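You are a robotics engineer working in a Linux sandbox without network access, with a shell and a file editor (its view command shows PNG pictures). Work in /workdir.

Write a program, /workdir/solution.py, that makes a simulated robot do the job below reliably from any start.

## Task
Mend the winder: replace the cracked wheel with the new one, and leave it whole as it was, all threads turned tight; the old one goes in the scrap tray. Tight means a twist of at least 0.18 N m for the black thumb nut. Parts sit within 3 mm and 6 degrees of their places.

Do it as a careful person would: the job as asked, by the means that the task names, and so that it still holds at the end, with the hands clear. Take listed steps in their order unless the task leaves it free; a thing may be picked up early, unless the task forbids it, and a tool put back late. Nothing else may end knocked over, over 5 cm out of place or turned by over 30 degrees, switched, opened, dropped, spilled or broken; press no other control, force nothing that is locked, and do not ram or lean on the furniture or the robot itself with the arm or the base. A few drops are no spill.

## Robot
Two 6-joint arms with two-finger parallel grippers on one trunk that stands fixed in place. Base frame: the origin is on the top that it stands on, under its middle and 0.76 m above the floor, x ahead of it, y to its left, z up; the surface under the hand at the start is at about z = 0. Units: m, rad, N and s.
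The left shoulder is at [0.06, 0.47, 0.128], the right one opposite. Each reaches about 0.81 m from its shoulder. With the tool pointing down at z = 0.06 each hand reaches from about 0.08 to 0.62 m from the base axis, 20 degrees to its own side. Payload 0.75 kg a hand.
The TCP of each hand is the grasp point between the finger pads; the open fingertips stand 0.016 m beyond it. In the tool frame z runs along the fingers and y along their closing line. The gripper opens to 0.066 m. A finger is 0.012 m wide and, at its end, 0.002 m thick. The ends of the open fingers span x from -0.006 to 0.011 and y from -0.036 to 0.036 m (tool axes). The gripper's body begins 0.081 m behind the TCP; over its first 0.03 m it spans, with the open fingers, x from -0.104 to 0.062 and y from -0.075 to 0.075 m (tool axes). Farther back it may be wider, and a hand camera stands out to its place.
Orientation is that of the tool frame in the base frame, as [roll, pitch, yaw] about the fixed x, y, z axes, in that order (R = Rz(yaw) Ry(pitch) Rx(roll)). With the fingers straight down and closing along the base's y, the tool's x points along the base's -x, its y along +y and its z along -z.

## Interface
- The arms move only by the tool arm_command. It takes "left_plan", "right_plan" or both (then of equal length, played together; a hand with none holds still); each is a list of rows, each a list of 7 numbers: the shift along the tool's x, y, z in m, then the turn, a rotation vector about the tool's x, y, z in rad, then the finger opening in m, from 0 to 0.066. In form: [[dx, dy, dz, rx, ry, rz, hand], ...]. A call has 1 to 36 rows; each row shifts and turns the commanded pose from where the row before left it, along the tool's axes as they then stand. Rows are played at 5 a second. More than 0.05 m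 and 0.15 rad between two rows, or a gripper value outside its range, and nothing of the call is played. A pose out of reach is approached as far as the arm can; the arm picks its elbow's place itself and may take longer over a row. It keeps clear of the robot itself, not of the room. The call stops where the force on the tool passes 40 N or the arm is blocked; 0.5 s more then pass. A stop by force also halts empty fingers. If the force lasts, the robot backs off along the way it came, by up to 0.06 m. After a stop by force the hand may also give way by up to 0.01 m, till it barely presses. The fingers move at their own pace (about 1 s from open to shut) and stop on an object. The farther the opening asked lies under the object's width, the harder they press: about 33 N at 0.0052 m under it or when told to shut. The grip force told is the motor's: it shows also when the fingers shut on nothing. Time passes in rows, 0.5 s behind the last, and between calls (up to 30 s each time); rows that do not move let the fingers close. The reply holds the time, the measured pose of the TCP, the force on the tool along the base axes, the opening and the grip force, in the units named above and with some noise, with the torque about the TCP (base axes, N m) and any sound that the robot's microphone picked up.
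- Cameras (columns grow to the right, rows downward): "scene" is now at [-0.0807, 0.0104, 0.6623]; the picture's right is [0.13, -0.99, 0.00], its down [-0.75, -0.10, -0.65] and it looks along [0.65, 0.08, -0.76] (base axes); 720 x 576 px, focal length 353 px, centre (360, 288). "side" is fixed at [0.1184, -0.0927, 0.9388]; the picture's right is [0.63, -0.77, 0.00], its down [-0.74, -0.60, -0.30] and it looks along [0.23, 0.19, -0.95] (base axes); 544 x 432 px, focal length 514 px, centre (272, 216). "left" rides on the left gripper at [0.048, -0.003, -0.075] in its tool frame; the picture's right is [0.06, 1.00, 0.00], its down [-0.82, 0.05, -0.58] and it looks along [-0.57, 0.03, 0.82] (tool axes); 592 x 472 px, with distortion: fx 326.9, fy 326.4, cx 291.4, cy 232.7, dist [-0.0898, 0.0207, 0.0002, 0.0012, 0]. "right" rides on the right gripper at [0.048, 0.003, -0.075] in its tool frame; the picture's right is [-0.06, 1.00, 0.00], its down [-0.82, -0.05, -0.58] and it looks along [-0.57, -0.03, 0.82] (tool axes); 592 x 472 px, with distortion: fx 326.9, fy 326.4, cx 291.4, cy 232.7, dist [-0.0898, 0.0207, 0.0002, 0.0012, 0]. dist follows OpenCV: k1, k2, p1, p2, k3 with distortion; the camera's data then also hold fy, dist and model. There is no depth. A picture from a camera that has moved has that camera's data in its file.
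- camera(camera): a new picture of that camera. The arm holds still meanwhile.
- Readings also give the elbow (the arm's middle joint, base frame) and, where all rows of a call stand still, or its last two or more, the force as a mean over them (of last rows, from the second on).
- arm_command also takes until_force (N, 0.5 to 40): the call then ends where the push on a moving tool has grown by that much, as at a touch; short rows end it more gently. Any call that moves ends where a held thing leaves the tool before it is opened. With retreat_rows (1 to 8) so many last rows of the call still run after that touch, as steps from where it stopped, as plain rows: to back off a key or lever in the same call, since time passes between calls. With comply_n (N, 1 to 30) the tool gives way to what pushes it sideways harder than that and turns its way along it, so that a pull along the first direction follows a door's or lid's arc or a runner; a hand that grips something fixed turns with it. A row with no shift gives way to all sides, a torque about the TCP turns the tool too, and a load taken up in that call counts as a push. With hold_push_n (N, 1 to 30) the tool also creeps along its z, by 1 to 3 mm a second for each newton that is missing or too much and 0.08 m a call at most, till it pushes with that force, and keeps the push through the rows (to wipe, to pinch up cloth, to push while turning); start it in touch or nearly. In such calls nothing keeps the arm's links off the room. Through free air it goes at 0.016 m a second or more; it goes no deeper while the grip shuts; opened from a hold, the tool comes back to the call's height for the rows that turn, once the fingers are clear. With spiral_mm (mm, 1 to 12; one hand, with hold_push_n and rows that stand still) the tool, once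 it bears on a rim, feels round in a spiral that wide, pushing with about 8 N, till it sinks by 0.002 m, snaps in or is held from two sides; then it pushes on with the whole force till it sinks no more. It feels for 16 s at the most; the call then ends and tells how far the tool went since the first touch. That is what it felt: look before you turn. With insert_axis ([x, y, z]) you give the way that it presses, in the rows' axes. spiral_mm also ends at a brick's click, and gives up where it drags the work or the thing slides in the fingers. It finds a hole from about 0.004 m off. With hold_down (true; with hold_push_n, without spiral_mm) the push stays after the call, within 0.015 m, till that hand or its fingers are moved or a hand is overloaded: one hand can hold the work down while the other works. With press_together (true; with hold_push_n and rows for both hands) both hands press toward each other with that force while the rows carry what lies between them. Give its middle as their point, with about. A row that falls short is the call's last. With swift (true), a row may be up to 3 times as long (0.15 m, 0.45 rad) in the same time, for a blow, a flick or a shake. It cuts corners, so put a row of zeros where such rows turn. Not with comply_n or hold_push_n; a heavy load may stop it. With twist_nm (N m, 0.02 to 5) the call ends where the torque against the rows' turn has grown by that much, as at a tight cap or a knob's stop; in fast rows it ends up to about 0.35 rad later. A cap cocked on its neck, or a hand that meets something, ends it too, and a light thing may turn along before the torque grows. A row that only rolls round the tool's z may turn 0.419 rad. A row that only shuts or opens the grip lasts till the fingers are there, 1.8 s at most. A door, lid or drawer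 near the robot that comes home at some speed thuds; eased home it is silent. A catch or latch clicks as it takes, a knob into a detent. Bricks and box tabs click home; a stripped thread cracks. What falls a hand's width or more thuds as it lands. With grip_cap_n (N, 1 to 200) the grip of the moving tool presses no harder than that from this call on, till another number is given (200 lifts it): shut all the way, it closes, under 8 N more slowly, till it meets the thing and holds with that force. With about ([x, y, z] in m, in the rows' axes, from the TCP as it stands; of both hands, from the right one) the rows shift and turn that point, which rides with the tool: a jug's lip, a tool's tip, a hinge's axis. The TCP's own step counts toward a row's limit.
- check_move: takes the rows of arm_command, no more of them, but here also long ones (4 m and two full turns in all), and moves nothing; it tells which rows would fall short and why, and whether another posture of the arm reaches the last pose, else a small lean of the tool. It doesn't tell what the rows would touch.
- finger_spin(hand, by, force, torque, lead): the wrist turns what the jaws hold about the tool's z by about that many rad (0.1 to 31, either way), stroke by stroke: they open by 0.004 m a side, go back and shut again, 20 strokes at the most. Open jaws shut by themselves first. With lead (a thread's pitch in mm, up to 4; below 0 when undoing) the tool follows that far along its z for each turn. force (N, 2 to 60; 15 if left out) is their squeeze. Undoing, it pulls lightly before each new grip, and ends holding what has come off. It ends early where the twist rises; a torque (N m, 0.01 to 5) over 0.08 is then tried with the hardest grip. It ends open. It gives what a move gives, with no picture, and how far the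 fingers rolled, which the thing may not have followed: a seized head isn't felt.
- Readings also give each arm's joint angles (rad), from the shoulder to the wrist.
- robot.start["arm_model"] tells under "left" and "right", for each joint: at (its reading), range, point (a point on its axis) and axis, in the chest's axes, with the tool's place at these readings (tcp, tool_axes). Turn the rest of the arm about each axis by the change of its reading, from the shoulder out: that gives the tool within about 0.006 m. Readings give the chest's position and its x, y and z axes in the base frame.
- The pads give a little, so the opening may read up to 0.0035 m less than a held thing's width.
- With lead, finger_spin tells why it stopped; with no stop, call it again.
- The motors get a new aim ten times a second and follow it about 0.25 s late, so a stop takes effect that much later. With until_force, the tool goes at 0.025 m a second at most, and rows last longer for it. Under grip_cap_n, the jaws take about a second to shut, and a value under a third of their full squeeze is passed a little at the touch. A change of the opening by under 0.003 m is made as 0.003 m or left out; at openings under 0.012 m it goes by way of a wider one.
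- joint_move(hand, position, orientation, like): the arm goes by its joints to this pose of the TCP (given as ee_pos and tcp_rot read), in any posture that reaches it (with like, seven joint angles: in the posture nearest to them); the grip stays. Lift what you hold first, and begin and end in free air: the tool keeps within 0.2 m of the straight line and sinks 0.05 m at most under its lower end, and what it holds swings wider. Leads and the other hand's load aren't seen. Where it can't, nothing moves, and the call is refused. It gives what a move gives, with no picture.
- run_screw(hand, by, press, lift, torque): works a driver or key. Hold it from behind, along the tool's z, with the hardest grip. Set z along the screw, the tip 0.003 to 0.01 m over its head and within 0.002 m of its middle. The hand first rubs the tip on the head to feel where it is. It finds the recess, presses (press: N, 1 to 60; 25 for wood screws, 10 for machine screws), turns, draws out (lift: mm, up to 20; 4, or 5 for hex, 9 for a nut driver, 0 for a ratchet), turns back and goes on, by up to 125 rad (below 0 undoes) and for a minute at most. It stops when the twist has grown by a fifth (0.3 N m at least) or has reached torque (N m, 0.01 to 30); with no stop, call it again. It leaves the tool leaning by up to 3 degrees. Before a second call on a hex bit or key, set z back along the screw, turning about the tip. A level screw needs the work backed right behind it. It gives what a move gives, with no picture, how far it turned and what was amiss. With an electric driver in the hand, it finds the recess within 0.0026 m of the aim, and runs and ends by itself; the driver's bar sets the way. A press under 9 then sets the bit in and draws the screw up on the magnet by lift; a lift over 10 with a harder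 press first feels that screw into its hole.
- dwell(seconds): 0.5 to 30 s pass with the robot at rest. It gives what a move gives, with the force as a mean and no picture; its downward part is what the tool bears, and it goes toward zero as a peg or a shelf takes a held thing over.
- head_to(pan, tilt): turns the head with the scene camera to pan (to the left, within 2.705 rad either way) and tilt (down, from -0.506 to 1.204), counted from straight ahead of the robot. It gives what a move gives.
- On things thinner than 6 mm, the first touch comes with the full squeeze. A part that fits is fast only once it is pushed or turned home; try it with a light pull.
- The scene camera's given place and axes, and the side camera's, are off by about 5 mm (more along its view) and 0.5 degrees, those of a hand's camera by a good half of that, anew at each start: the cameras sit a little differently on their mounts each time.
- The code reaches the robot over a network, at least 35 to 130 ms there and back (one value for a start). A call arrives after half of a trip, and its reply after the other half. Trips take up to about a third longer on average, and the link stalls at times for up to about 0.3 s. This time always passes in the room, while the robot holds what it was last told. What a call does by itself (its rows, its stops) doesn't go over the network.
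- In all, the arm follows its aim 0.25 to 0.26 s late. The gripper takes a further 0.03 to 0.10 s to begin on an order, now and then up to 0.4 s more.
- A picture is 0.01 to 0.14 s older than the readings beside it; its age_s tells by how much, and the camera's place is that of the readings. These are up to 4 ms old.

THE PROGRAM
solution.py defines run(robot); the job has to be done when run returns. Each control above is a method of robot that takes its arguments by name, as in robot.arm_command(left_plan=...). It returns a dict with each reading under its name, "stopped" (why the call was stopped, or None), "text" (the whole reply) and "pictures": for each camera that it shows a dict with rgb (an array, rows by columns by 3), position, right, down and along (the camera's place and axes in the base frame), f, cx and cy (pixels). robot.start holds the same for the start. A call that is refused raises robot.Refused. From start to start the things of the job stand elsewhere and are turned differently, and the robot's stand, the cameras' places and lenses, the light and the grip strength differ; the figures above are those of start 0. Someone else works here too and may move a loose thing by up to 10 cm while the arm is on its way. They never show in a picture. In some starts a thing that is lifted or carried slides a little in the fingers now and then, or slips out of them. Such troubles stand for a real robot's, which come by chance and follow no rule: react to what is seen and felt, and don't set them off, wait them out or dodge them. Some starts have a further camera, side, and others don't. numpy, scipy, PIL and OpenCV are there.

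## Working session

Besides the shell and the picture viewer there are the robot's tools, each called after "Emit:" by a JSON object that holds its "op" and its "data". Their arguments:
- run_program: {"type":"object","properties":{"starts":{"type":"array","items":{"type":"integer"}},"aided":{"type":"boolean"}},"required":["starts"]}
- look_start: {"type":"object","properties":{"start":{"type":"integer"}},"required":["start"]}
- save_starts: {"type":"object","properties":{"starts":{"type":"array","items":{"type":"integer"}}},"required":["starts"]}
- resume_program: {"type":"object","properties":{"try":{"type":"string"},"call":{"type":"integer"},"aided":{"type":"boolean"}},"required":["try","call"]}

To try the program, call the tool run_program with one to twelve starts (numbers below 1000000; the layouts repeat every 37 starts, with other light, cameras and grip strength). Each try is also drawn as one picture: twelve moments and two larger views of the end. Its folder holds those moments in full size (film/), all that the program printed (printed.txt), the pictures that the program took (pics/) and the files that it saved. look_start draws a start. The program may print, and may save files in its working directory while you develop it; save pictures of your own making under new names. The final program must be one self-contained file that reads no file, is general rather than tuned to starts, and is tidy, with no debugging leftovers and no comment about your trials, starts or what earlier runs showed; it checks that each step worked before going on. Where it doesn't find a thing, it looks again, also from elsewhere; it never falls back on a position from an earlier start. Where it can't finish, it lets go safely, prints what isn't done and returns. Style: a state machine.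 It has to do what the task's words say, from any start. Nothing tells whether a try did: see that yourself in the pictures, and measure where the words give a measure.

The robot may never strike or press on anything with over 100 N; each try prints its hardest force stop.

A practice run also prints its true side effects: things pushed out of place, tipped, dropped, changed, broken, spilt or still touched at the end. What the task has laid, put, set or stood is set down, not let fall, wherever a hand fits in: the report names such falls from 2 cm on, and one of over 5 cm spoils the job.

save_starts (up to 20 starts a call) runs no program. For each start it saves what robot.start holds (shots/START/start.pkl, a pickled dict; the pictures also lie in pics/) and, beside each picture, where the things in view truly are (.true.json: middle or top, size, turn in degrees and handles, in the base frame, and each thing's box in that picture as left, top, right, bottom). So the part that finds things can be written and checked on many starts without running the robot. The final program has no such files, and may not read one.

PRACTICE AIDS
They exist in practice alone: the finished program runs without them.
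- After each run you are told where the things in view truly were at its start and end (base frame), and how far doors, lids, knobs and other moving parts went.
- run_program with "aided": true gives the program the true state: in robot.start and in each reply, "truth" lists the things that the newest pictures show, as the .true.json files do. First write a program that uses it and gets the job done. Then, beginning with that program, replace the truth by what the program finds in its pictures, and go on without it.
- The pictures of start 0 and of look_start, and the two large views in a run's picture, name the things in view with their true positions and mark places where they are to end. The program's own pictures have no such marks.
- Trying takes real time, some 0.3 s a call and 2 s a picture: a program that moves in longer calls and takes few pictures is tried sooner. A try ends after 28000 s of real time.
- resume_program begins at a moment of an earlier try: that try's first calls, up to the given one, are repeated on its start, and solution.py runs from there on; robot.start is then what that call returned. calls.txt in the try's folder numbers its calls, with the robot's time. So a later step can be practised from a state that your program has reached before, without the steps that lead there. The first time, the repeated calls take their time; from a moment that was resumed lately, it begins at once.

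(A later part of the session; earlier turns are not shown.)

```bash
cd /workdir; cat src/d_arm.py src/e_parts.py
```

```text
# ---------------------------------------------------------------- arms

JOINTS = [0, 1, 3, 4, 5, 6]
SHOULDER, ELBOW, WRIST, ROLL = 1, 2, [3, 4], 5
# This bend only draws the wrist toward the shoulder. A stretched arm holds it loosely.
BEND = np.array([0, -0.47, 1, 0, -0.53, 0])


class Chain:
    """An arm's kinematics as its motors read them, in the base frame."""

    def __init__(self, start, side):
        model = start['arm_model'][side]
        chest = np.array(start['chest position']) * 1000
        self.rest = np.array(model['at'])[JOINTS]
        self.limits = np.array(model['range'])[JOINTS]
        self.limits[WRIST[1], 0] = 0.3  # a straight wrist is singular
        self.points = np.array(model['point'])[JOINTS] * 1000 + chest
        self.axes = np.array(model['axis'])[JOINTS]
        self.axes /= norm(self.axes, axis=1, keepdims=True)
        self.tool = pose(np.array(model['tcp']) * 1000 + chest)
        self.tool[:3, :3] = nearest_rotation(model['tool_axes'])
        self.roll_sense = float(np.sign(self.axes[ROLL] @ self.tool[:3, 2]))

    def forward(self, q):
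        """The tool's pose and its Jacobian."""
        T, points, axes = np.eye(4), [], []
        for point, axis, angle in zip(self.points, self.axes, q - self.rest):
            points.append(apply(T, point))
            axes.append(T[:3, :3] @ axis)
            joint = pose(turn=axis * angle)
            joint[:3, 3] = point - joint[:3, :3] @ point
            T = T @ joint
        T = T @ self.tool
        return T, np.vstack([np.cross(axes, T[:3, 3] - points).T, np.array(axes).T])

    def inverse(self, goal, q):
        q = np.array(q, float)
        scale = np.array([1, 1, 1, 200, 200, 200.0])
        for _ in range(40):
            T, J = self.forward(q)
            miss = np.r_[goal[:3, 3] - T[:3, 3], turn_of(goal @ inv(T))] * scale
            if norm(miss) < 0.005:
                return q
            J = J * scale[:, None]
            step = np.linalg.solve(J.T @ J + 4 * np.eye(6), J.T @ miss)
            q += step * min(1, 0.3 / np.abs(step).max())
        raise Trouble('a pose is out of reach')

    def slack(self, path):
        """How near each joint comes to one of its ends along `path`."""
        return np.minimum(path - self.limits[:, 0], self.limits[:, 1] - path).min(0)


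class Arm:
    """An arm that learns where its tool truly is and how its joints stick.

    `errors` holds the joints' zero offsets, the camera's offset on its mount, the winder's place
    in the base frame and a remainder that is only valid near the present posture.
    """
    OFFSETS, MOUNT, WINDER, LOCAL = slice(0, 6), slice(6, 12), slice(12, 16), slice(16, 22)
    LOCAL_DOUBT = spread([0.5] * 3, [0.002] * 3)

    def __init__(self, robot, side):
        self.robot, self.side, self.chain = robot, side, Chain(robot.start, side)
        self.errors = np.zeros(22)
        self.doubt = spread([0.02, 0.015, 0.02, 0.05, 0.05, 0.05], [3] * 3, [0.005] * 3,
                            [0] * 4, np.sqrt(np.diag(self.LOCAL_DOUBT)))
        self.q, self.calibrated, self.fingers_known = None, False, False
        self.read(robot.start)
        self.aim, self.command = self.q.copy(), self.chain.forward(self.q)[0]
        self.opening = 66
        self.mount = inv(self.chain.forward(self.q)[0]) @ View(robot.start['pictures'][side]).place
        self.friction = np.array([[0, -13, 4, 2, -2, 0], [2, 20, 5, 2, 2, 3]]) * 1e-3
        self.friction_doubt = spread([0.005] * 6, [0.003] * 6)

    # ---- where the tool is

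    def read(self, reply):
        self.reply = reply
        self.gap = reply[self.side + '_finger_gap'] * 1000
        q = np.array(reply[self.side + '_joint angles'])[JOINTS]
        T, J = self.chain.forward(q)
        turn = Rotation.from_euler('xyz', reply[self.side + '_tcp_rot']) * Rotation.from_matrix(T[:3, :3]).inv()
        miss = np.r_[np.array(reply[self.side + '_ee_pos']) * 1000 - T[:3, 3], turn.as_rotvec()]
        weight = 1 / np.array([0.12] * 3 + [0.001] * 3)
        q += np.linalg.lstsq(np.vstack([J * weight[:, None], np.eye(6) / 0.0005]),
                             np.r_[miss * weight, np.zeros(6)], rcond=None)[0]
        if self.q is not None:
            travel = np.abs(q - self.q) @ [1, 1, 0.5, 0.5, 0.5, 0.1]
            self.forget(math.exp(-0.05 - travel / 0.3))
        self.q = q

    def forget(self, keep):
        self.errors[self.LOCAL] *= keep
        self.doubt[self.LOCAL] *= keep
        self.doubt[:, self.LOCAL] *= keep
        self.doubt[self.LOCAL, self.LOCAL] += (1 - keep ** 2) * self.LOCAL_DOUBT

    def assume_winder(self, place):
        self.errors[self.WINDER] = *place[:2, 3], 0, yaw_of(place)
        self.doubt[self.WINDER], self.doubt[:, self.WINDER] = 0, 0
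        self.doubt[self.WINDER, self.WINDER] = spread([10, 10, 2, 0.03])
        self.calibrated = False

    def doubt_winder(self, by):
        self.doubt[self.WINDER, self.WINDER] += spread([by, by, 0, by / 100])

    def from_base(self, T):
        return inv(level(*self.errors[self.WINDER])) @ T

    def shoulder(self):
        return self.from_base(pose(self.chain.points[SHOULDER]))[:2, 3]

    def span(self, place):
        return norm(place[:2, 3] - self.shoulder())

    def roll_for(self, goal):
        """About where the wrist's roll stands at an upright tool pose."""
        def twist(T):
            x, y = T[:2, 3] - self.shoulder()
            return math.atan2(y, x) - yaw_of(T)
        return wrap(self.q[ROLL] + self.chain.roll_sense * (twist(goal) - twist(self.tool())))

    def tool(self, q=None, errors=None):
        e = self.errors if errors is None else errors
        T = self.chain.forward((self.q if q is None else q) + e[self.OFFSETS])[0]
        T[:3, :3] = pose(turn=e[self.LOCAL][3:])[:3, :3] @ T[:3, :3]
        T[:3, 3] += e[self.LOCAL][:3]
        return inv(level(*e[self.WINDER])) @ T

    def height(self, point=TIPS):
        return apply(self.tool(), point)[2]

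    def lens(self, errors=None):
        """The camera's pose in the tool frame."""
        e = (self.errors if errors is None else errors)[self.MOUNT]
        return self.mount @ pose(e[:3], e[3:])

    def eye(self, errors=None):
        return self.tool(errors=errors) @ self.lens(errors)

    def joints_for(self, goal, near=None):
        e = self.errors
        T = level(*e[self.WINDER]) @ goal
        T[:3, :3] = pose(turn=-e[self.LOCAL][3:])[:3, :3] @ T[:3, :3]
        T[:3, 3] -= e[self.LOCAL][:3]
        return self.chain.inverse(T, (self.q if near is None else near) + e[self.OFFSETS]) - e[self.OFFSETS]

    def expect(self, model):
        """The pose that `model` makes of the errors, its Jacobian and its covariance."""
        T = model(self.errors)
        G = np.stack([log(inv(T) @ model(self.errors + 1e-4 * axis)) / 1e-4 for axis in np.eye(22)], 1)
        return T, G, G @ self.doubt @ G.T

    def learn(self, expected, fit):
        T, G, S = expected
        gain = self.doubt @ G.T @ inv(S)
        self.errors = self.errors + gain @ log(inv(T) @ fit.pose)
        self.doubt = self.doubt - gain @ (S - fit.doubt) @ gain.T
        self.doubt = (self.doubt + self.doubt.T) / 2

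    def picture(self):
        return View(self.robot.camera(camera=self.side)['pictures'][self.side])

    # ---- moving

    def rows_to(self, aim):
        """Rows that take the command straight to the joints `aim`."""
        step = log(inv(self.command) @ self.chain.forward(aim)[0])
        n = max(1, math.ceil(norm(step[:3]) / 25), math.ceil(norm(step[3:]) / 0.14))
        self.aim = np.array(aim)
        return [self.row(step[:3] / n @ pose(turn=step[3:] * k / n)[:3, :3], step[3:] / n) for k in range(n)]

    def rows_rolling(self, by):
        """Rows that roll the tool clockwise, as seen from above."""
        n = max(1, math.ceil(abs(by) / 0.41))
        self.aim[ROLL] += self.chain.roll_sense * by
        return [self.row(turn=(0, 0, by / n)) for _ in range(n)]

    def roll(self):
        return self.chain.roll_sense * self.aim[ROLL]

    def row(self, shift=(0, 0, 0), turn=(0, 0, 0)):
        self.command = self.command @ pose(shift, turn)
        return [*(float(v) / 1000 for v in shift), *map(float, turn), self.opening / 1000]

    def rows_still(self, count=1, opening=None):
        if opening is not None:
            self.opening = opening
        return [self.row()] * count

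    def play(self, rows):
        for k in range(0, len(rows), 36):
            self.read(self.robot.arm_command(**{self.side + '_plan': rows[k:k + 36]}))
            if self.reply['stopped']:
                self.lose_aim()
                raise Trouble(f"the {self.side} arm was stopped: {self.reply['stopped']}")

    def lose_aim(self):
        """After a call that moved the command in its own way."""
        self.aim, self.command = self.q.copy(), self.chain.forward(self.q)[0]
        self.friction_doubt += spread([0.005] * 6, [0] * 6)

    def follow(self, path, free=True, relax=True):
        """Lead the joints along `path`, each ahead by its friction; in free air, learn that friction."""
        sag, drag = self.friction
        rows, way, before, start = [], np.zeros(6), self.q, self.q
        for q in path:
            now = np.where(np.abs(q - before) > 3e-4, np.sign(q - before), 0)
            start = np.where(now * way < 0, before, start)
            way, before = np.where(now, now, way), np.where(now, q, before)
            rows += self.rows_to(q + sag + way * drag)
        lead = self.aim.copy()
        rows += self.rows_still(2)
        self.play(rows + (self.rows_to(path[-1] + sag) if relax else []))
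        travel = np.minimum(0.3, np.abs(path[-1] - start))
        self.friction_doubt += spread(0.0005 + 0.005 * travel, [0.0004] * 6)
        self.friction_doubt[:6, :6] += np.outer(BEND, BEND) * (0.001 + 0.03 * travel[[SHOULDER, ELBOW]].max()) ** 2
        if free:
            moved = self.q - start
            way = np.where(np.abs(moved) > 0.003, np.sign(moved), way)
            H = np.c_[np.eye(6), np.diag(way)]
            surprise = lead - self.q - H @ self.friction.ravel()
            slid = (way != 0) & ((moved * way > 0.002) | (surprise * way > 0))
            noise = spread(np.where(np.abs(surprise) > 0.08, 10, np.where(slid, 0.0018, 0.01)))
            noise += np.outer(BEND, BEND) * 0.006 ** 2
            gain = self.friction_doubt @ H.T @ inv(H @ self.friction_doubt @ H.T + noise)
            self.friction = self.friction + (gain @ surprise).reshape(2, 6)
            self.friction[1] = np.maximum(self.friction[1], 0.0005)
            self.friction_doubt -= gain @ H @ self.friction_doubt

    def line(self, goal, step=20.0):
        """Joint positions along the straight line to `goal`, rolling the way the wrist can."""
        T = self.tool()
        turn = wrap(yaw_of(goal) - yaw_of(T))
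        straight = self.roll_for(pose(goal[:3, 3] - T[:3, 3]) @ T)
        straight = self.q[ROLL] + wrap(straight - self.q[ROLL])
        if abs(straight - self.chain.roll_sense * turn) > self.chain.limits[ROLL, 1] - 0.1:
            turn -= math.copysign(2 * math.pi, turn)
        lean = turn_of(inv(level(0, 0, 0, turn) @ T) @ goal)
        shift = goal[:3, 3] - T[:3, 3]
        n = max(1, math.ceil(norm(shift) / step), math.ceil((abs(turn) + norm(lean)) / 0.12))
        path = [self.q]
        for k in np.arange(1, n + 1) / n:
            between = level(0, 0, 0, k * turn) @ T @ pose(turn=k * lean)
            between[:3, 3] = T[:3, 3] + k * shift
            path.append(self.joints_for(between, path[-1]))
        if np.any(self.chain.slack(path) < np.minimum(self.chain.slack([self.q]) - 0.1, 0)):
            raise Trouble('a joint would pass its end')
        return path[1:]

    def can_reach(self, goal, above):
        """Whether the arm gets to `goal` and `above` it with something to spare."""
        outward = (goal[:2, 3] - self.shoulder()) / self.span(goal)
        try:
            path = self.line(level(*(10 * outward), above) @ goal, 100)
            path.append(self.joints_for(goal, path[-1]))
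        except Trouble:
            return False
        return self.chain.slack(path).min() > 0.1

    def move(self, goal, step=20.0, free=True):
        self.follow(self.line(goal, step), free)

    def reach(self, goal, within=2.0, tries=4, step=20.0):
        for _ in range(tries):
            self.move(goal, step)
            if norm(self.tool()[:3, 3] - goal[:3, 3]) < within:
                return

    def grip(self, opening):
        self.play(self.rows_still(3, opening))

    def twist(self):
        """The torque that resists a clockwise roll."""
        return -self.chain.forward(self.q)[0][:3, 2] @ self.reply[self.side + '_ft_torque']

    def rows_bearing(self, load=0.0):
        """Rows after which the arm only carries itself, or with `load` leans down on its shoulder."""
        aim = self.q + self.friction[0]
        aim[SHOULDER] += load
        return self.rows_to(aim)

    def swing(self, point, z):
        """The joints after the shoulder alone has brought `point` of the tool to the height z."""
        q, nudge = self.q.copy(), np.eye(6)[SHOULDER] * 1e-3
        for _ in range(4):
            now = apply(self.tool(q), point)[2]
            q += nudge * (z - now) / (apply(self.tool(q + nudge), point)[2] - now)
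        return q

    def miss(self, goal, point):
        """How far beside its place in `goal` the shoulder alone would bring `point` of the tool."""
        target = apply(goal, point)
        return (target - apply(self.tool(self.swing(point, target[2])), point))[:2]

    def wrist_for(self, point, shift):
        """The change of the two wrist joints that moves `point` of the tool sideways by `shift`."""
        here = apply(self.tool(), point)
        J = np.stack([apply(self.tool(self.q + np.eye(6)[j] * 1e-3), point) - here for j in WRIST], 1)
        change = np.zeros(6)
        change[WRIST] = np.linalg.lstsq(J[:2] / 1e-3, shift, rcond=None)[0]
        return change

    def line_up(self, goal, point, height, within=1.0):
        """Stop `height` over `goal`, so that the shoulder alone takes `point` of the tool onto it.

        Sticking joints cannot make small steps, so a joint that is off is drawn back and sent anew.
        """
        z = apply(goal, point)[2]
        wanted = self.joints_for(goal)
        nudge = np.eye(6)[SHOULDER] * 1e-3
        wanted += nudge * height / (apply(self.tool(wanted + nudge), point)[2] - z)
        if np.abs(wanted - self.q).max() > 0.04:
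            self.move(self.tool(wanted), step=10)
        for k in range(14):
            miss = self.miss(goal, point)
            off = wanted - self.q
            if abs(off[ELBOW]) < 0.04:
                off -= off[ELBOW] * BEND
            coarse = np.abs(off) > [0.005, 1, 0.001, 0.018, 0.02, 0.008]
            coarse[SHOULDER] = not -3 < self.height(point) - z - height < 6
            if not coarse.any():
                if norm(miss) < within * (1 + k / 14):
                    return
                off = self.wrist_for(point, miss)
                coarse = np.abs(off) > 0.35 * np.abs(off).max()
            end = self.q + off * coarse
            run_up = np.where(coarse & (np.abs(off) < 0.012), end - 0.016 * np.sign(off), (self.q + end) / 2)
            self.follow([run_up, run_up, (run_up + end) / 2, end])

    def sink(self, point, z, press=0.0):
        """Lower `point` of the tool to z with the shoulder alone; `press` aims that much lower."""
        end = self.swing(point, z - press)
        n = max(2, math.ceil(abs(end[SHOULDER] - self.q[SHOULDER]) / 0.006))
        self.follow([self.q + (end - self.q) * k / n for k in range(1, n + 1)], free=not press, relax=not press)
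        return self.height(point)

    def settle(self, point, z, within, tries=3):
        """Bring `point` of the tool to the height z, aiming beyond it as far as that proves needed."""
        beyond = 0.0
        for _ in range(tries):
            if abs(self.height(point) - z) <= within:
                break
            beyond += 0.6 * (self.sink(point, z - beyond) - z)
        return self.height(point)

    def rub(self, point, target, radius):
        """Keep pressing and rub `point` of the tool round in circles that drift toward `target`."""
        miss = (target - apply(self.tool(), point))[:2]
        middle = self.aim.copy()
        middle[WRIST] = (self.q + self.friction[0] + self.wrist_for(point, np.clip(1.5 * miss, -4, 4)))[WRIST]
        rows = []
        for angle in np.arange(16) * math.pi / 4:
            rows += self.rows_to(middle + self.wrist_for(point, radius * np.array([np.cos(angle), np.sin(angle)])))
        self.play(rows + self.rows_to(middle) + self.rows_still())
        return self.height(point)


# ---------------------------------------------------------------- parts

PITCH, THREAD = 1.0, 6.0
# The attitudes in which the tool may set a part down.
LEANS = [DOWN @ pose(turn=(side, ahead, 0)) for side in (-0.5, -0.25, 0, 0.25, 0.5)
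         for ahead in np.arange(-10, 11) * 0.085]


class Part:
    """A loose part: its seat in the winder, how it is gripped and where it is now.

    It goes onto its seat over a pin that ends at the height `pin`. Standing upright, it is taken with
    the fingertips `grip` over its foot; `jaws` is the fingers' gap on it and round it.
    """

    def __init__(self, name, solids, seat=None, pin=0, grip=0, jaws=(0, 0), shell=None):
        self.name, self.solids, self.shell = name, solids, shell or solids
        self.seat, self.pin, self.grip, self.jaws = seat, pin, grip, jaws
        self.round = not any(solids[0].half)
        self.points = np.vstack([solid.points[::4] for solid in solids])
        self.put(None)
        self.lost = True

    def put(self, place, seated=False):
        """From now on it lies at `place`, and `held` is its pose in the tool frame for the next grip."""
        self.place, self.seated, self.lost, self.arm = place, seated, False, None
        self.held = pose((0.0 if seated and self.solids is NUT else 2.0, 0, TIP + self.grip)) @ DOWN
        self.width, self.opening = self.jaws

    def pose(self):
        return self.arm.tool() @ self.held if self.arm else self.place

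    def tool_at(self, place):
        return place @ inv(self.held)

    def heights(self, place):
        return apply(place, self.points)[:, 2]

    def turn_frame(self, place):
        """Take `place`, which differs only by the part's symmetry, as its pose from now on."""
        self.seat, self.place = self.seat @ inv(self.place) @ place, place

    def on_seat(self, place, play=2.2):
        off = inv(self.seat) @ place
        return (norm(off[:2, 3]) < 3 and -4 < off[2, 3] < play and tilt_of(off) < 0.25
                and (self.round or abs(wrap(yaw_of(off), math.pi)) < 0.06))

    def attitudes(self):
        """The ways it may lie, but for those with its first solid merely turned over."""
        if self.round:
            angles = [(0, 0, 0), *product(np.arange(16) * math.pi / 8, np.arange(1, 6) * 0.3, [0])]
        else:
            angles = product(np.arange(18) * math.pi / 18, np.arange(-4, 5) * 0.15, (-0.5, 0, 0.5, math.pi / 2))
        return [pose(turn=Rotation.from_euler('ZYX', each).as_rotvec()) for each in angles]

    def holds(self):
        """Every grip by two opposite faces: its weakness, the tool's pose in the part's frame and its width."""
        steps = np.arange(24) * math.pi / 12
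        for solid, leans in zip(self.solids, (steps, [math.pi])):
            if solid.r < 8:
                continue
            if self.round:
                sides, shifts = [((0, 0, angle), 2 * solid.r) for angle in steps], [0]
            else:
                sides = [((angle, 0, 0), (2 * solid.r, np.ptp(solid.z))[k % 2]) for k, angle in enumerate(steps[::6])]
                shifts = (-40, -20, 0, 20, 40)
            for (side, width), shift, lean, depth in product(sides, shifts, leans, (4.6, 2.8, 1.5)):
                tool = pose((shift, 0, np.mean(solid.z)), side) @ pose(turn=(0, lean, 0)) @ pose((-3, 0, depth - TIP))
                yield abs(shift) / 60 + 1.5 / depth, tool, width - 1.2

    def righting(self, held):
        """For each of LEANS, how poor a way it is to set the part down from this hold."""
        leans = np.array(LEANS)[:, 2, :3]
        up = leans @ held[:3, 2]
        tilt = np.arccos(np.clip(up if self.round else np.abs(up), -1, 1))
        return 5 * np.maximum(tilt - 0.05, 0) + np.arccos(np.minimum(-leans[:, 2], 1))
```

```bash
cd /workdir; cat src/f_bench.py
```

```text
# ---------------------------------------------------------------- looking

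CLEAR = 88.0        # height at which fingertips and carried parts pass over the winder
EASY_SPAN = 510.0   # distances from the shoulder at which a hand works easily, and at all
FULL_SPAN = 563.0
SWEEP = 2.8         # the wrist rolls from -SWEEP to SWEEP


class Bench:
    """What is known of the work place, and the ways of looking at it."""

    def __init__(self, robot):
        self.robot = robot
        self.arms = [Arm(robot, side) for side in ('left', 'right')]
        self.scene, self.board, self.bare = None, np.eye(4), None
        self.nuts = [Part(name, NUT, level(x, 0, 60), STUD_TOP, 4.5, (25.6, 36))
                     for name, x in (('far nut', STUD_X), ('near nut', -STUD_X))]
        self.bridge = Part('bridge', BRIDGE, level(0, 0, 52), STUD_TOP, 1.5, (19.2, 28))
        self.old = Part('cracked wheel', wheel('brown'), level(0, 0, 26), AXLE_TOP, 13.5, (16.6, 28))
        self.new = Part('new wheel', wheel('red'), level(0, 0, 26), AXLE_TOP, 13.5, (16.6, 28))
        self.tray = Part('scrap tray', TRAY, shell=TRAY_SHELL)
        self.parts = [self.tray, *self.nuts, self.bridge, self.old, self.new]
        for part in (*self.nuts, self.bridge, self.old):
            part.put(part.seat, seated=True)

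    def carried(self, arm):
        return next((part for part in self.parts if part.arm is arm), None)

    def scenery(self, without=None, lowered=0):
        """All known solids, grouped by their poses; a `lowered` board hides nothing that seems to sink into it."""
        return [(WINDER, np.eye(4)), (BOARD, raised(self.board, -lowered))] + [
            (part.shell, part.pose()) for part in self.parts if part is not without and not part.lost]

    def fit(self, views, part, guess, doubt, reaches):
        others = self.scenery(part, lowered=4)
        return Fit(lambda T: [outline(view, view.eye, part.solids, T, others, 3) for view in views],
                   guess, doubt, reaches)

    def winder_edges(self, view, T, spacing=4):
        others = [(solids, T @ place) for solids, place in self.scenery()[1:]]
        return outline(view, np.eye(4), WINDER, T, others, spacing)

    def vacant(self, part, place):
        """Whether no part of the same shape is known to lie at `place`."""
        middle = part.solids[0].box.mean(0)
        return all(norm(apply(place, middle) - apply(twin.pose(), middle)) > 14 for twin in self.parts
                   if twin is not part and twin.jaws == part.jaws and not twin.lost)

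    def candidates(self, view, part, centre=(0, 0), half=400):
        """Places on or near the board where the part seems to stand in this picture, the likeliest first."""
        chart = Chart(view, view.eye, centre, half, BOARD_Z + 0.75 * part.solids[0].z[1]).balance(self.board)
        yaws = np.zeros(1) if part.round else np.arange(-18, 18) * math.pi / 36
        before = 0.0 if part.place is None else yaw_of(part.place)
        places = [level(x, y, BOARD_Z, yaw) for x, y, yaw in chart.matches(part.solids, yaws + before)]
        return [T for T in places if self.vacant(part, T) and self.overhang(T[:3, 3]) < 100]

    # ---- the scene camera

    def overview(self):
        """A scene picture placed by the winder in it, or None without the winder."""
        view = View(self.robot.camera(camera='scene')['pictures']['scene'])
        chart = Chart(view, view.place, (300, 0), 300, 26)
        for x, y, yaw in chart.matches(WINDER, np.arange(-36, 36) * math.pi / 36):
            fit = Fit(lambda T: [self.winder_edges(view, T, 2)], inv(view.place) @ level(x, y, 0, yaw),
                      spread([5, 5, 4], [0.01, 0.01, 0.05]), (6, 4, 2.5, 2))
            if fit.share > 0.6 and fit.count > 60:
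                view.eye = inv(fit.pose)
                return view
        return None

    def chart_board(self):
        """Find the board, and how far each of its cells is from its rim and from anything on it."""
        chart = Chart(self.scene, self.scene.eye, (0, 0), 380, BOARD_Z).balance(self.board)
        for x, y, yaw in chart.matches(BOARD, np.arange(-10, 11) * 0.025, least=0.1)[:1]:
            self.board = level(x, y, 0, yaw)
        bare = cv2.GaussianBlur(chart.likeness('beige', 1.4), (0, 0), 1) > 0.5
        bare |= chart.beside(BOARD[0], self.board) > -5
        margin = cv2.distanceTransform(bare.astype(np.uint8), cv2.DIST_L2, 5) * Chart.CELL
        self.bare = chart.xy, np.minimum(margin, -chart.beside(BOARD[0], self.board))

    # ---- the hand cameras

    def look(self, arm):
        """Take a picture with the hand, and learn from its load and from the winder."""
        view = arm.picture()
        view.mask_fingers(inv(arm.lens()), arm.gap)
        if self.carried(arm):
            view.eye = arm.eye()
            self.sight_load(arm, view, self.carried(arm))
        view.winder = self.sight_winder(arm, view)
        view.eye = arm.eye()
        return view

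    def sight_fingers(self, arm, views, least):
        """Find the open fingers before the camera: they alone are dark in all these pictures."""
        blend = copy(views[0])
        blend.rgb, blend.free = np.max([view.rgb for view in views], 0), np.ones_like(blend.free)
        T, G, S = arm.expect(lambda errors: inv(arm.lens(errors)))
        S += spread([0.1] * 3, [0.001] * 3)
        fit = best_fit(Fit(lambda T: [finger_edges(blend, T, arm.gap)], T, S, (10, 6, 4, 2.5), start)
                       for start in rough_poses(finger_edges(blend, T, arm.gap), T, S))
        if fit.share > least:
            arm.learn((T, G, S), fit)
            arm.fingers_known = True

    def sight_load(self, arm, view, part):
        """See how the part sits in the fingers: as before, slid between them, or also turned."""
        def attempt(slide, turn, reaches):
            doubt = turned(spread([slide, 0.3, 0.8 * slide], [0.005, turn, 0.005]), part.held)
            return self.fit([view], part, part.pose(), doubt, reaches)

        if arm.gap < part.width - 4:
            raise Trouble(f'the {part.name} has slipped from the fingers')
        fit, slid = attempt(2, 0.01, (10, 5, 2.5, 2.5)), attempt(6, 0.01, (24, 12, 6, 2.5, 2.5))
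        if slid.count > 1.15 * fit.count:
            fit = slid
        if fit.share < 0.5:
            fit = best_fit([fit, attempt(6, 0.15, (24, 12, 6, 2.5, 2.5))])
        if fit.share > 0.45:
            part.held = inv(arm.tool()) @ fit.pose

    def sight_winder(self, arm, view):
        """Correct the arm by the winder's outline; returns how many points of it were found."""
        def attempt(wide):
            T, G, S = arm.expect(lambda errors: inv(arm.eye(errors)))
            starts = rough_poses(self.winder_edges(view, T, 12), T, S) if wide else [T]
            reaches = (14, 10, 6, 4, 2.5) if wide else (8, 4, 2.5)
            return (T, G, S), best_fit(Fit(lambda T: [self.winder_edges(view, T)], T, S, reaches, start)
                                       for start in starts)

        expected, fit = attempt(wide=not arm.calibrated)
        in_view = len(self.winder_edges(view, expected[0]))
        if fit.share < 0.7 and in_view > 100:
            doubt = arm.doubt.copy()
            arm.doubt_winder(10)
            second = attempt(wide=True)
            if second[1].share > 0.7 and second[1].count > 1.2 * fit.count:
                expected, fit = second
            else:
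                arm.doubt = doubt
        if fit.share > 0.55 and fit.count >= 30:
            arm.learn(expected, fit)
            return fit.count
        if in_view > 200 and fit.share < 0.35:
            raise Trouble('the winder is not where it was')
        return 0

    def sight(self, view, part, guess, rise=1.0):
        """The part's outline fitted near `guess`, lying as it does there."""
        spin = 0.001 if part.round and tilt_of(guess) < ASKEW else 0.1
        doubt = turned(spread([4, 4, rise], [0.004, 0.004, spin]), guess)
        fit = self.fit([view], part, guess, doubt, (16, 8, 4, 2.5))
        fit.share *= fit.count >= 20
        return fit

    def find(self, arm, part):
        """Look at a part that lies under the hand; returns how far it is from where it was thought."""
        view, before = self.look(arm), part.place
        if part.seated:
            return 0.0
        fit = self.sight(view, part, before)
        if fit.share < 0.9 and tilt_of(before) < ASKEW:
            for guess in self.candidates(view, part, before[:2, 3], 140)[:3]:
                if norm(guess[:2, 3] - fit.pose[:2, 3]) < 8:
                    break
                other = self.sight(view, part, guess)
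                if other.share > max(fit.share + 0.02, 0.65) and other.count > 0.7 * fit.count:
                    fit = other
        if fit.share < 0.55:
            part.lost = True
            raise Trouble(f'the {part.name} is not where it was')
        part.place = upright(fit.pose)
        return norm(part.place[:2, 3] - before[:2, 3])

    def locate(self, views, part, centre):
        """The part's pose, however it lies, if these pictures show it round `centre`, else None."""
        charts = [Chart(view, view.eye, centre, 124, np.arange(0, 100, Chart.CELL)).balance(self.board)
                  for view in views]
        guesses = [raised(T, self.lift(part, T)) for T in carve(charts, part.solids, part.attitudes())]
        flip = pose((0, 0, sum(part.solids[0].z)), (0, math.pi, 0))
        best, most = None, 35
        for place in guesses + [T for T in (part.place, part.seat) if T is not None]:
            for turn in (flip, flip) if part.round else (np.eye(4),):
                place, score = self.appraise(views, part, place @ turn)
                if score > most and self.vacant(part, place):
                    best, most = upright(place), score
        return best

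    def appraise(self, views, part, guess):
        """The part's pose near `guess`, and how well the pictures show it resting there."""
        flat = math.sin(tilt_of(guess)) < ASKEW
        doubt = spread([3] * 3, [0.005 if flat else 0.2] * 2, 0.001 if part.round else 0.1)
        place = self.fit(views, part, guess, doubt, (16, 10, 6, 4, 2.5)).pose
        fits = [self.fit([view], part, place, spread([1] * 3, [0.005] * 3), (4, 2.5)) for view in views]
        lift = self.lift(part, place)
        score = sum(fit.count * fit.share ** 2 for fit in fits) * (sum(fit.count >= 20 for fit in fits) > 1)
        score *= (0.3 + 0.7 * math.exp(-(lift / 5.5) ** 4)) * (1.4 if flat else 1)
        return raised(place, lift * (abs(lift) < 4)), score

    # ---- room to work

    def room(self, points, without=None):
        """How far each point lies beside the nearest known thing that stands higher."""
        return np.min([solid.distance(apply(inv(place), points))
                       for solids, place in self.scenery(without) for solid in solids], 0)

    def lift(self, part, place):
        """How much higher the part would rest on what is under it."""
        lifts = np.arange(-15, 15, 0.5)
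        room = self.room(apply(place, part.points) + np.outer(lifts, (0, 0, 1))[:, None], part).min(1)
        return lifts[np.argmax(np.r_[room[:-1] > -2, True])]

    def overhang(self, points):
        """How far these points reach beyond the board's rim."""
        return BOARD[0].distance(apply(inv(self.board), points) * (1, 1, 0)).max()

    def clearance(self):
        """The height at which the hand and its load pass over everything."""
        return max([CLEAR] + [part.heights(part.place).max() + 8 for part in self.parts
                              if not (part.arm or part.seated or part.lost)])

    def facing(self, arm, part, place, turns=None):
        """`place`, turned as the part's symmetry allows or by one of `turns`, to suit wrist, fingers and camera."""
        hull = hand_hull(part.opening)
        outward = math.atan2(place[1, 3], place[0, 3]) if norm(place[:2, 3]) > 20 else None

        def cost(turn):
            tool = part.tool_at(place @ level(0, 0, 0, turn))
            roll = abs(arm.roll_for(tool))
            if not part.round:
                return 100 * (roll > SWEEP) + turn
            view = 0.2 * roll if outward is None else abs(wrap(yaw_of(tool) - outward))
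            return 100 * (roll > SWEEP) + view - min(self.room(apply(tool, hull), part).min(), 8)

        if turns is None:
            turns = np.arange(16) * math.pi / 8 - yaw_of(place) if part.round else (0, math.pi)
        return place @ level(0, 0, 0, min(turns, key=cost))

    def free_places(self, part, arms):
        """Places on the bare board near the winder and within reach of all `arms`, the best first."""
        cells, margin = self.bare
        body = part.solids[0]
        room = self.room(np.dstack([cells, np.full(margin.shape, BOARD_Z + 1)]), part)
        slack = np.minimum(2 * (margin - body.r + 6), room - body.r - (4 if part.round else 14))
        span, widest = (np.max([norm(cells - arm.shoulder(), axis=2) for arm in group], 0)
                        for group in (arms, self.arms))
        # What both arms reach is kept free for passing things on, and the far rim for the hand's width.
        far = (cells - self.board[:2, 3]) @ arms[0].from_base(np.eye(4))[:2, 0]
        toll = 150 * (widest < FULL_SPAN + 14) + 3 * np.maximum(span - EASY_SPAN, 0) + 4 * np.maximum(far - 55, 0)
        toll = np.where(span < FULL_SPAN - 11, toll, np.inf)
        options = []
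        for way in [(0, 0)] if part.round else [(0, 1), (1, 0)]:
            shifts = [np.multiply(way, round(k * body.half[0] / Chart.CELL)) for k in np.linspace(-1, 1, 7)]
            least = np.min([np.roll(slack, shift, (0, 1)) for shift in shifts], 0)
            cost = norm(cells, axis=2) + np.max([np.roll(toll, shift, (0, 1)) for shift in shifts], 0)
            cost = np.where(least >= 0, cost - 6 * np.minimum(least, 22), np.inf)
            while np.isfinite(cost.min()):
                cell = np.unravel_index(cost.argmin(), cost.shape)
                options.append((cost[cell], *cells[cell], -way[1] * math.pi / 2))
                cost[norm(cells - cells[cell], axis=2) < 35] = np.inf
        if not options:
            raise Trouble(f'there is no room for the {part.name}')
        return [level(x, y, BOARD_Z, yaw) for _, x, y, yaw in sorted(options)]

    def best_reach(self, arm, part, options):
        """Of (cost, tool pose, opening, ...) options, the best for which the hand has room and reach."""
        best = (np.inf,)
        for cost, tool, opening, *rest in sorted(options, key=lambda option: option[0]):
            if cost >= best[0]:
                break
            hull = apply(raised(tool, -0.8), hand_hull(opening))
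            room = self.room(hull, part).min()
            cost += 0.2 * max(5 - room, 0) + max(0.5 - room, 0) + max(self.overhang(hull), 0) / 40
            if room > -1.5 and cost < best[0] and arm.can_reach(tool, self.clearance() - hull[:, 2].min()):
                best = (cost, tool, opening, *rest)
        return best

    def best_hold(self, arm, part):
        """The cost, tool pose, opening and width of this arm's best grip on a part that lies awkwardly."""
        options = []
        for weakness, tool, width in part.holds():
            lean, slant = math.pi - tilt_of(part.place @ tool), abs((part.place @ tool)[2, 1])
            if lean < 0.9 and slant < 0.7:
                cost = weakness + lean + 2 * slant + part.righting(inv(tool)).min()
                options += [(cost + 8 / play, part.place @ tool, min(width + play + 35 * slant, 66), width)
                            for play in (10, 6)]
        return self.best_reach(arm, part, options)

    def in_tray(self, part):
        if part.lost or part.arm or self.tray.lost:
            return False
        x, y, z = apply(inv(self.tray.place) @ part.place, part.points.mean(0))
        return abs(x) < 42 and abs(y) < 37 and z < 30

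    def awkward(self, part):
        """Whether a part that is still needed lies where the usual grip does not take it."""
        if part.seated or part is self.tray or (part is self.old and self.in_tray(part)):
            return False
        if tilt_of(part.place) > ASKEW or part.place[2, 3] > BOARD_Z + 7:
            return True
        arm = min(self.arms, key=lambda arm: arm.span(part.place))
        hull = apply(part.tool_at(self.facing(arm, part, part.place)), hand_hull(part.opening))
        return arm.span(part.place) > FULL_SPAN or self.room(hull + (0, 0, 3), part).min() < 0.5
```

```bash
cd /workdir; cat src/g_hands.py
```

```text
# ---------------------------------------------------------------- handling

TIGHT = 0.18        # N m
SEAT_RATE = 0.7     # N m that a seated nut gains for each further rad


class Hands(Bench):
    """The ways of handling the parts."""

    def __init__(self, robot):
        super().__init__(robot)
        self.active, self.in_work = None, None

    def hand_for(self, *places):
        """The arm that reaches all these places best, ready for work."""
        def cost(arm):
            span = max(arm.span(place) for place in places)
            return max(span, FULL_SPAN), arm is not self.active, span
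        return self.engage(min(self.arms, key=cost))

    def engage(self, arm):
        if self.active not in (None, arm):
            self.rest(self.active)
        self.active = arm
        if not arm.calibrated:
            self.calibrate(arm)
        return arm

    def station(self, arm, point, z, span, yaw):
        """An upright tool pose over `point`, or as near to it as `span` from the shoulder allows."""
        away = point - arm.shoulder()
        return level(*(arm.shoulder() + away * min(1, span / norm(away))), z + self.clearance() - CLEAR, yaw) @ DOWN

    def calibrate(self, arm):
        """Look at the winder from several sides, to learn the arm's errors and friction."""
        if not self.carried(arm):
            arm.opening = 66
        first, views = yaw_of(arm.tool()), []
        for z, span, turn in ((170, 510, 0), (140, 520, 1.5), (125, 540, 0),
                              (125, 490, 2.2), (125, 460, 0.8), (150, 520, -0.6)):
            goal = self.station(arm, np.zeros(2), z, span, first)
            goal = goal @ level(0, 0, 0, -turn * arm.chain.roll_sense * np.sign(arm.roll_for(goal)))
            arm.move(raised(goal, max(0, self.clearance() - self.lowest(arm, goal))))
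            views.append(self.look(arm))
            if len(views) >= 3 and not arm.fingers_known:
                self.sight_fingers(arm, views, least=1.04 - 0.04 * len(views))
            if len(views) >= 3 and arm.fingers_known and sum(view.winder > 100 for view in views) >= 2:
                arm.calibrated = True
                return
        raise Trouble(f'the {arm.side} hand does not see both its fingers and the winder')

    def hunt(self, part):
        """Look for the part from four sides: where it was, where the scene picture hints, then everywhere."""
        hints = [T[:2, 3] for T in self.candidates(self.scene, part)]
        if part.place is not None:
            hints = sorted([part.place[:2, 3], *hints], key=lambda point: norm(point - part.place[:2, 3]))
        searched = []
        for centre in hints + [apply(self.board, (0, y, 0))[:2] for y in (0, -190, 190)]:
            if any(norm(centre - point) < 70 for point in searched):
                continue
            searched.append(centre)
            place = self.locate(self.scan(centre), part, centre)
            if place is None:
                continue
            if part.seat is not None and part.on_seat(place, THREAD + 4 if part in self.nuts else 2.2):
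                height = np.clip(place[2, 3] - part.seat[2, 3], 0, THREAD if part in self.nuts else 0)
                return part.put(raised(part.seat, height), seated=True)
            return part.put(place)
        raise Trouble(f'the {part.name} is not to be seen')

    def scan(self, centre):
        """Four pictures from over the board near `centre`, each with the wrist rolled further."""
        point = apply(self.board, np.clip(apply(inv(self.board), (*centre, 0)), (-120, -220, 0), (60, 220, 0)))
        arm = self.hand_for(pose(point))
        self.rise(arm)
        arm.opening, views = 66, []
        for roll in np.array([2.1, 0.7, -0.7, -2.1]) * math.copysign(1, arm.q[ROLL]):
            goal = self.station(arm, point[:2], 140, 530, 0)
            arm.move(goal @ level(0, 0, 0, (roll - arm.roll_for(goal)) * arm.chain.roll_sense))
            views.append(self.look(arm))
        return views

    def lowest(self, arm, tool):
        """The height of the lowest point of the hand and its load, with the tool at this pose."""
        part = self.carried(arm)
        low = apply(tool, hand_hull(arm.gap))[:, 2].min()
        return min(low, part.heights(tool @ part.held).min()) if part else low

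    def rise(self, arm):
        """Go straight up till the hand and its load are clear."""
        low = self.lowest(arm, arm.tool())
        if low < self.clearance() - 5:
            arm.move(raised(arm.tool(), self.clearance() - low), step=5, free=low > 70 or not self.carried(arm))

    def travel(self, arm, goal):
        """Go over the tool pose `goal`, clear of everything."""
        self.rise(arm)
        arm.move(raised(goal, self.clearance() - self.lowest(arm, goal)))

    def rest(self, arm):
        self.rise(arm)
        arm.move(arm.from_base(level(220, math.copysign(360, arm.chain.points[0, 1]), 220) @ DOWN))
        self.active = None

    def approach(self, arm, part, usual=True):
        """Bring the open fingers round the part, for the usual grip or else for the one chosen."""
        self.rise(arm)
        self.in_work, arm.opening = part, part.opening
        for _ in range(5):
            if usual:
                part.turn_frame(self.facing(arm, part, part.place))
            hover = max(15, part.heights(part.place).max() + 3 - apply(part.tool_at(part.place), TIPS)[2])
            self.travel(arm, part.tool_at(part.place))
            if self.find(arm, part) > 12:
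                continue
            arm.reach(raised(part.tool_at(part.place), hover + 2), within=3)
            if self.find(arm, part) > 5:
                continue
            arm.line_up(part.tool_at(part.place), TIPS, hover)
            self.find(arm, part)
            if norm(arm.miss(part.tool_at(part.place), TIPS)) < 2.5:
                z = apply(part.tool_at(part.place), TIPS)[2]
                if arm.settle(TIPS, z, 2.2 if usual else 1.2) > z + 3.5:
                    raise Trouble(f'the fingers do not get down round the {part.name}')
                return
        raise Trouble(f'the hand does not get over the {part.name}')

    def close(self, arm, part):
        arm.grip(0)
        if abs(arm.gap - part.width) > 2.8:
            raise Trouble(f'the fingers did not close on the {part.name}')

    def carry_off(self, arm, part):
        """Lift the part that the fingers have closed on; they have centred and squared it."""
        squared = level(0, 0, 0, yaw_of(arm.tool()) - yaw_of(part.tool_at(part.place))) @ part.place
        squared[:3, 3] = part.place[:3, 3]
        held = inv(arm.tool()) @ squared
        held[1, 3] = part.held[1, 3]
        part.arm, part.held, part.seated = arm, held, False
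        arm.doubt_winder(0.5)
        self.rise(arm)
        self.look(arm)

    def take(self, arm, part, usual=True):
        self.approach(arm, part, usual)
        self.close(arm, part)
        self.carry_off(arm, part)

    def fetch(self, part, target):
        """Take the part in a hand that reaches `target`, passing it over the board if need be."""
        if min(max(arm.span(part.place), arm.span(target)) for arm in self.arms) > FULL_SPAN:
            giver, taker = (min(self.arms, key=lambda arm: arm.span(T)) for T in (part.place, target))
            if giver is not taker and taker.span(part.place) > FULL_SPAN:
                self.take(self.engage(giver), part)
                self.park(part, self.arms)
        self.take(self.hand_for(part.place, target), part)

    def retrieve(self, part):
        """Take a part that lies awkwardly by whatever grip serves best, and lay it down anew."""
        holds = {arm: self.best_hold(arm, part) for arm in self.arms}
        arm = min(holds, key=lambda arm: holds[arm][0])
        if np.isinf(holds[arm][0]):
            raise Trouble(f'no hand can take the {part.name} as it lies')
        _, tool, part.opening, part.width = holds[arm]
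        part.held = inv(tool) @ part.place
        self.take(self.engage(arm), part, usual=False)
        self.lay_down(part)

    def let_go(self, part, seated=False):
        arm, place, opening = part.arm, part.pose(), part.opening
        arm.play(arm.rows_bearing())
        part.put(upright(place), seated)
        arm.grip(opening)

    def set_down(self, part, place):
        """Lower the part, which hangs over `place`, till it stands; then let go and draw back."""
        arm, z = part.arm, place[2, 3]
        arm.reach(raised(part.tool_at(place), 12), within=3, tries=2, step=10)
        self.look(arm)
        for _ in range(4):
            reached = arm.sink(part.held[:3, 3], z, press=6)
            if reached > z + 4:
                raise Trouble(f'something is in the way of the {part.name}')
            if reached > z - 3:
                break
            z = reached
        self.let_go(part)
        arm.move(raised(arm.tool(), 28), step=5)

    def park(self, part, arms=()):
        """Stand a part that is held by the usual grip on the board, and see it standing."""
        arm = part.arm
        place = self.facing(arm, part, self.free_places(part, arms or [arm])[0])
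        self.travel(arm, part.tool_at(place))
        self.set_down(part, place)
        self.find(arm, part)

    def lay_down(self, part):
        """Put a part on the board however it is held, as nearly upright as the hand can lean."""
        arm, options = self.engage(part.arm), []
        places = self.free_places(part, [arm])
        turns = np.arange(16) * math.pi / 8 if part.round else (0, math.pi)
        for cost, lean in sorted(zip(part.righting(part.held), LEANS), key=lambda pair: pair[0])[:30]:
            attitude = pose(turn=turn_of(lean @ part.held))
            attitude = level(0, 0, -part.heights(attitude).min(), -math.atan2(*attitude[1::-1, 0])) @ attitude
            for (rank, place), turn in product(enumerate(places), turns):
                place = place @ level(0, 0, 0, turn) @ attitude
                options.append((cost + 0.03 * rank, part.tool_at(place), part.opening, place))
        cost, *choice = self.best_reach(arm, part, options)
        if np.isinf(cost):
            raise Trouble(f'there is no room to lay the {part.name} down')
        self.travel(arm, choice[0])
        self.set_down(part, choice[-1])
        self.rise(arm)
        part.lost = True

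    def slip_on(self, part):
        """Bring the carried part onto its pin or pins."""
        arm = part.arm
        entry = self.facing(arm, part, raised(part.seat, part.pin - part.seat[2, 3]))
        self.travel(arm, part.tool_at(entry))
        for _ in range(4):
            self.look(arm)
            arm.reach(raised(part.tool_at(entry), 9), within=3, step=8)
            self.look(arm)
            foot = part.held[:3, 3]
            arm.line_up(part.tool_at(entry), foot, 6)
            z = arm.sink(foot, part.pin, press=6)
            for radius in (3, 4, 5, 6, 7):
                if z > part.pin - 2.5:
                    z = arm.rub(foot, entry[:3, 3], radius)
            arm.doubt_winder(0.5)
            if z <= part.pin - 2.5:
                return entry
            self.rise(arm)
        raise Trouble(f'the {part.name} does not go onto its place')

    def slide_home(self, part):
        """Put the carried wheel or bridge on its seat, let go and see it lying there."""
        arm, entry = part.arm, self.slip_on(part)
        foot, seat = part.held[:3, 3], part.seat[2, 3]
        arm.move(raised(part.tool_at(entry), seat - part.pin), step=2.5, free=False)
        z = arm.sink(foot, seat, press=4)
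        for radius in (3, 5, 7):
            if z > seat + 2:
                arm.sink(foot, seat, press=8)
                z = arm.rub(foot, entry[:3, 3], radius)
        if z > seat + 4:
            raise Trouble(f'the {part.name} does not slide home')
        self.let_go(part, seated=True)
        self.check_seat(arm, part)

    def check_seat(self, arm, part):
        """Draw back and see from up to three sides whether the part lies on its seat."""
        self.rise(arm)
        for turn in (0, 1.2, -2.4):
            if turn:
                arm.move(arm.tool() @ level(0, 0, 0, turn))
            fit = self.sight(self.look(arm), part, part.seat, rise=3)
            if fit.share > 0.55 and part.on_seat(fit.pose):
                return part.put(part.seat, seated=True)
        raise Trouble(f'the {part.name} does not lie on its seat')

    def wind_back(self, arm, nut, to):
        """Open the fingers round the nut on its stud and grip it anew, at the start of a stroke."""
        z = max(nut.place[2, 3] + nut.grip - 0.5, nut.seat[2, 3] + 6)
        arm.play(arm.rows_bearing() + arm.rows_still(3, 42))
        if arm.height() < nut.seat[2, 3] + 4 and arm.settle(TIPS, z + 1, 3, tries=5) < nut.seat[2, 3] + 3:
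            raise Trouble('the fingers hang too low to turn the nut')
        arm.play(arm.rows_rolling(to - arm.roll()) + arm.rows_still())
        arm.doubt_winder(0.5)
        self.look(arm)
        arm.line_up(level(*nut.seat[:2, 3], z + TIP, yaw_of(arm.tool())) @ DOWN, TIPS, 0)
        arm.settle(TIPS, z, 2.2)
        self.close(arm, nut)

    def thread(self, nut, turn):
        """Keep count of the nut's height on its stud as it is turned clockwise."""
        height = nut.place[2, 3] - nut.seat[2, 3] - PITCH * turn / (2 * math.pi)
        nut.place = raised(nut.seat, np.clip(height, 0, THREAD))

    def unscrew(self, arm, nut):
        """Turn the nut stroke by stroke under a light pull, till it follows that pull."""
        for _ in range(14):
            self.wind_back(arm, nut, SWEEP)
            before, pull = arm.height(), -arm.friction[1, SHOULDER] - 0.012
            arm.play(arm.rows_bearing(pull) + arm.rows_rolling(-SWEEP - arm.roll()) + arm.rows_still(2))
            for _ in range(2):
                if 1.8 < arm.height() - before < 4.5:
                    arm.play(arm.rows_bearing(pull - 0.003) + arm.rows_still(2))
            if arm.height() - before > 4:
                nut.place = raised(nut.place, arm.height() - before)
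                return self.carry_off(arm, nut)
            self.thread(nut, -2 * SWEEP)
        raise Trouble(f'the {nut.name} does not come off')

    def screw_down(self, arm, nut):
        """Turn the nut in steps that shorten as its twist grows, till a fresh grip finds it tight."""
        free, twists, aim = [0.05], [], TIGHT + 0.08
        for _ in range(15):
            self.wind_back(arm, nut, -SWEEP)
            rows, step = arm.rows_bearing(arm.friction[1, SHOULDER]), 0.06
            twists.append(0.0)
            while arm.roll() + step < SWEEP + 0.1 and min(twists[-2:]) < aim - 0.02:
                arm.play(rows + arm.rows_rolling(step))
                self.thread(nut, step)
                twist = arm.twist()
                if twist < 0.12:
                    free.append(twist)
                twists.append(twist - max(np.median(free), 0))
                longest = 0.12 if max(twists[-8:]) > 0.14 else 0.38
                rows, step = [], np.clip((aim - twists[-1]) / SEAT_RATE, 0.03, longest)
            if arm.roll() < 0.3 - SWEEP:
                print(f'The {nut.name} is tight, at about {np.mean(twists[-2:]):.2f} N m.')
                arm.play(arm.rows_bearing())
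                return arm.grip(nut.opening)
        self.unscrew(arm, nut)
        raise Trouble(f'the {nut.name} did not come tight')
```

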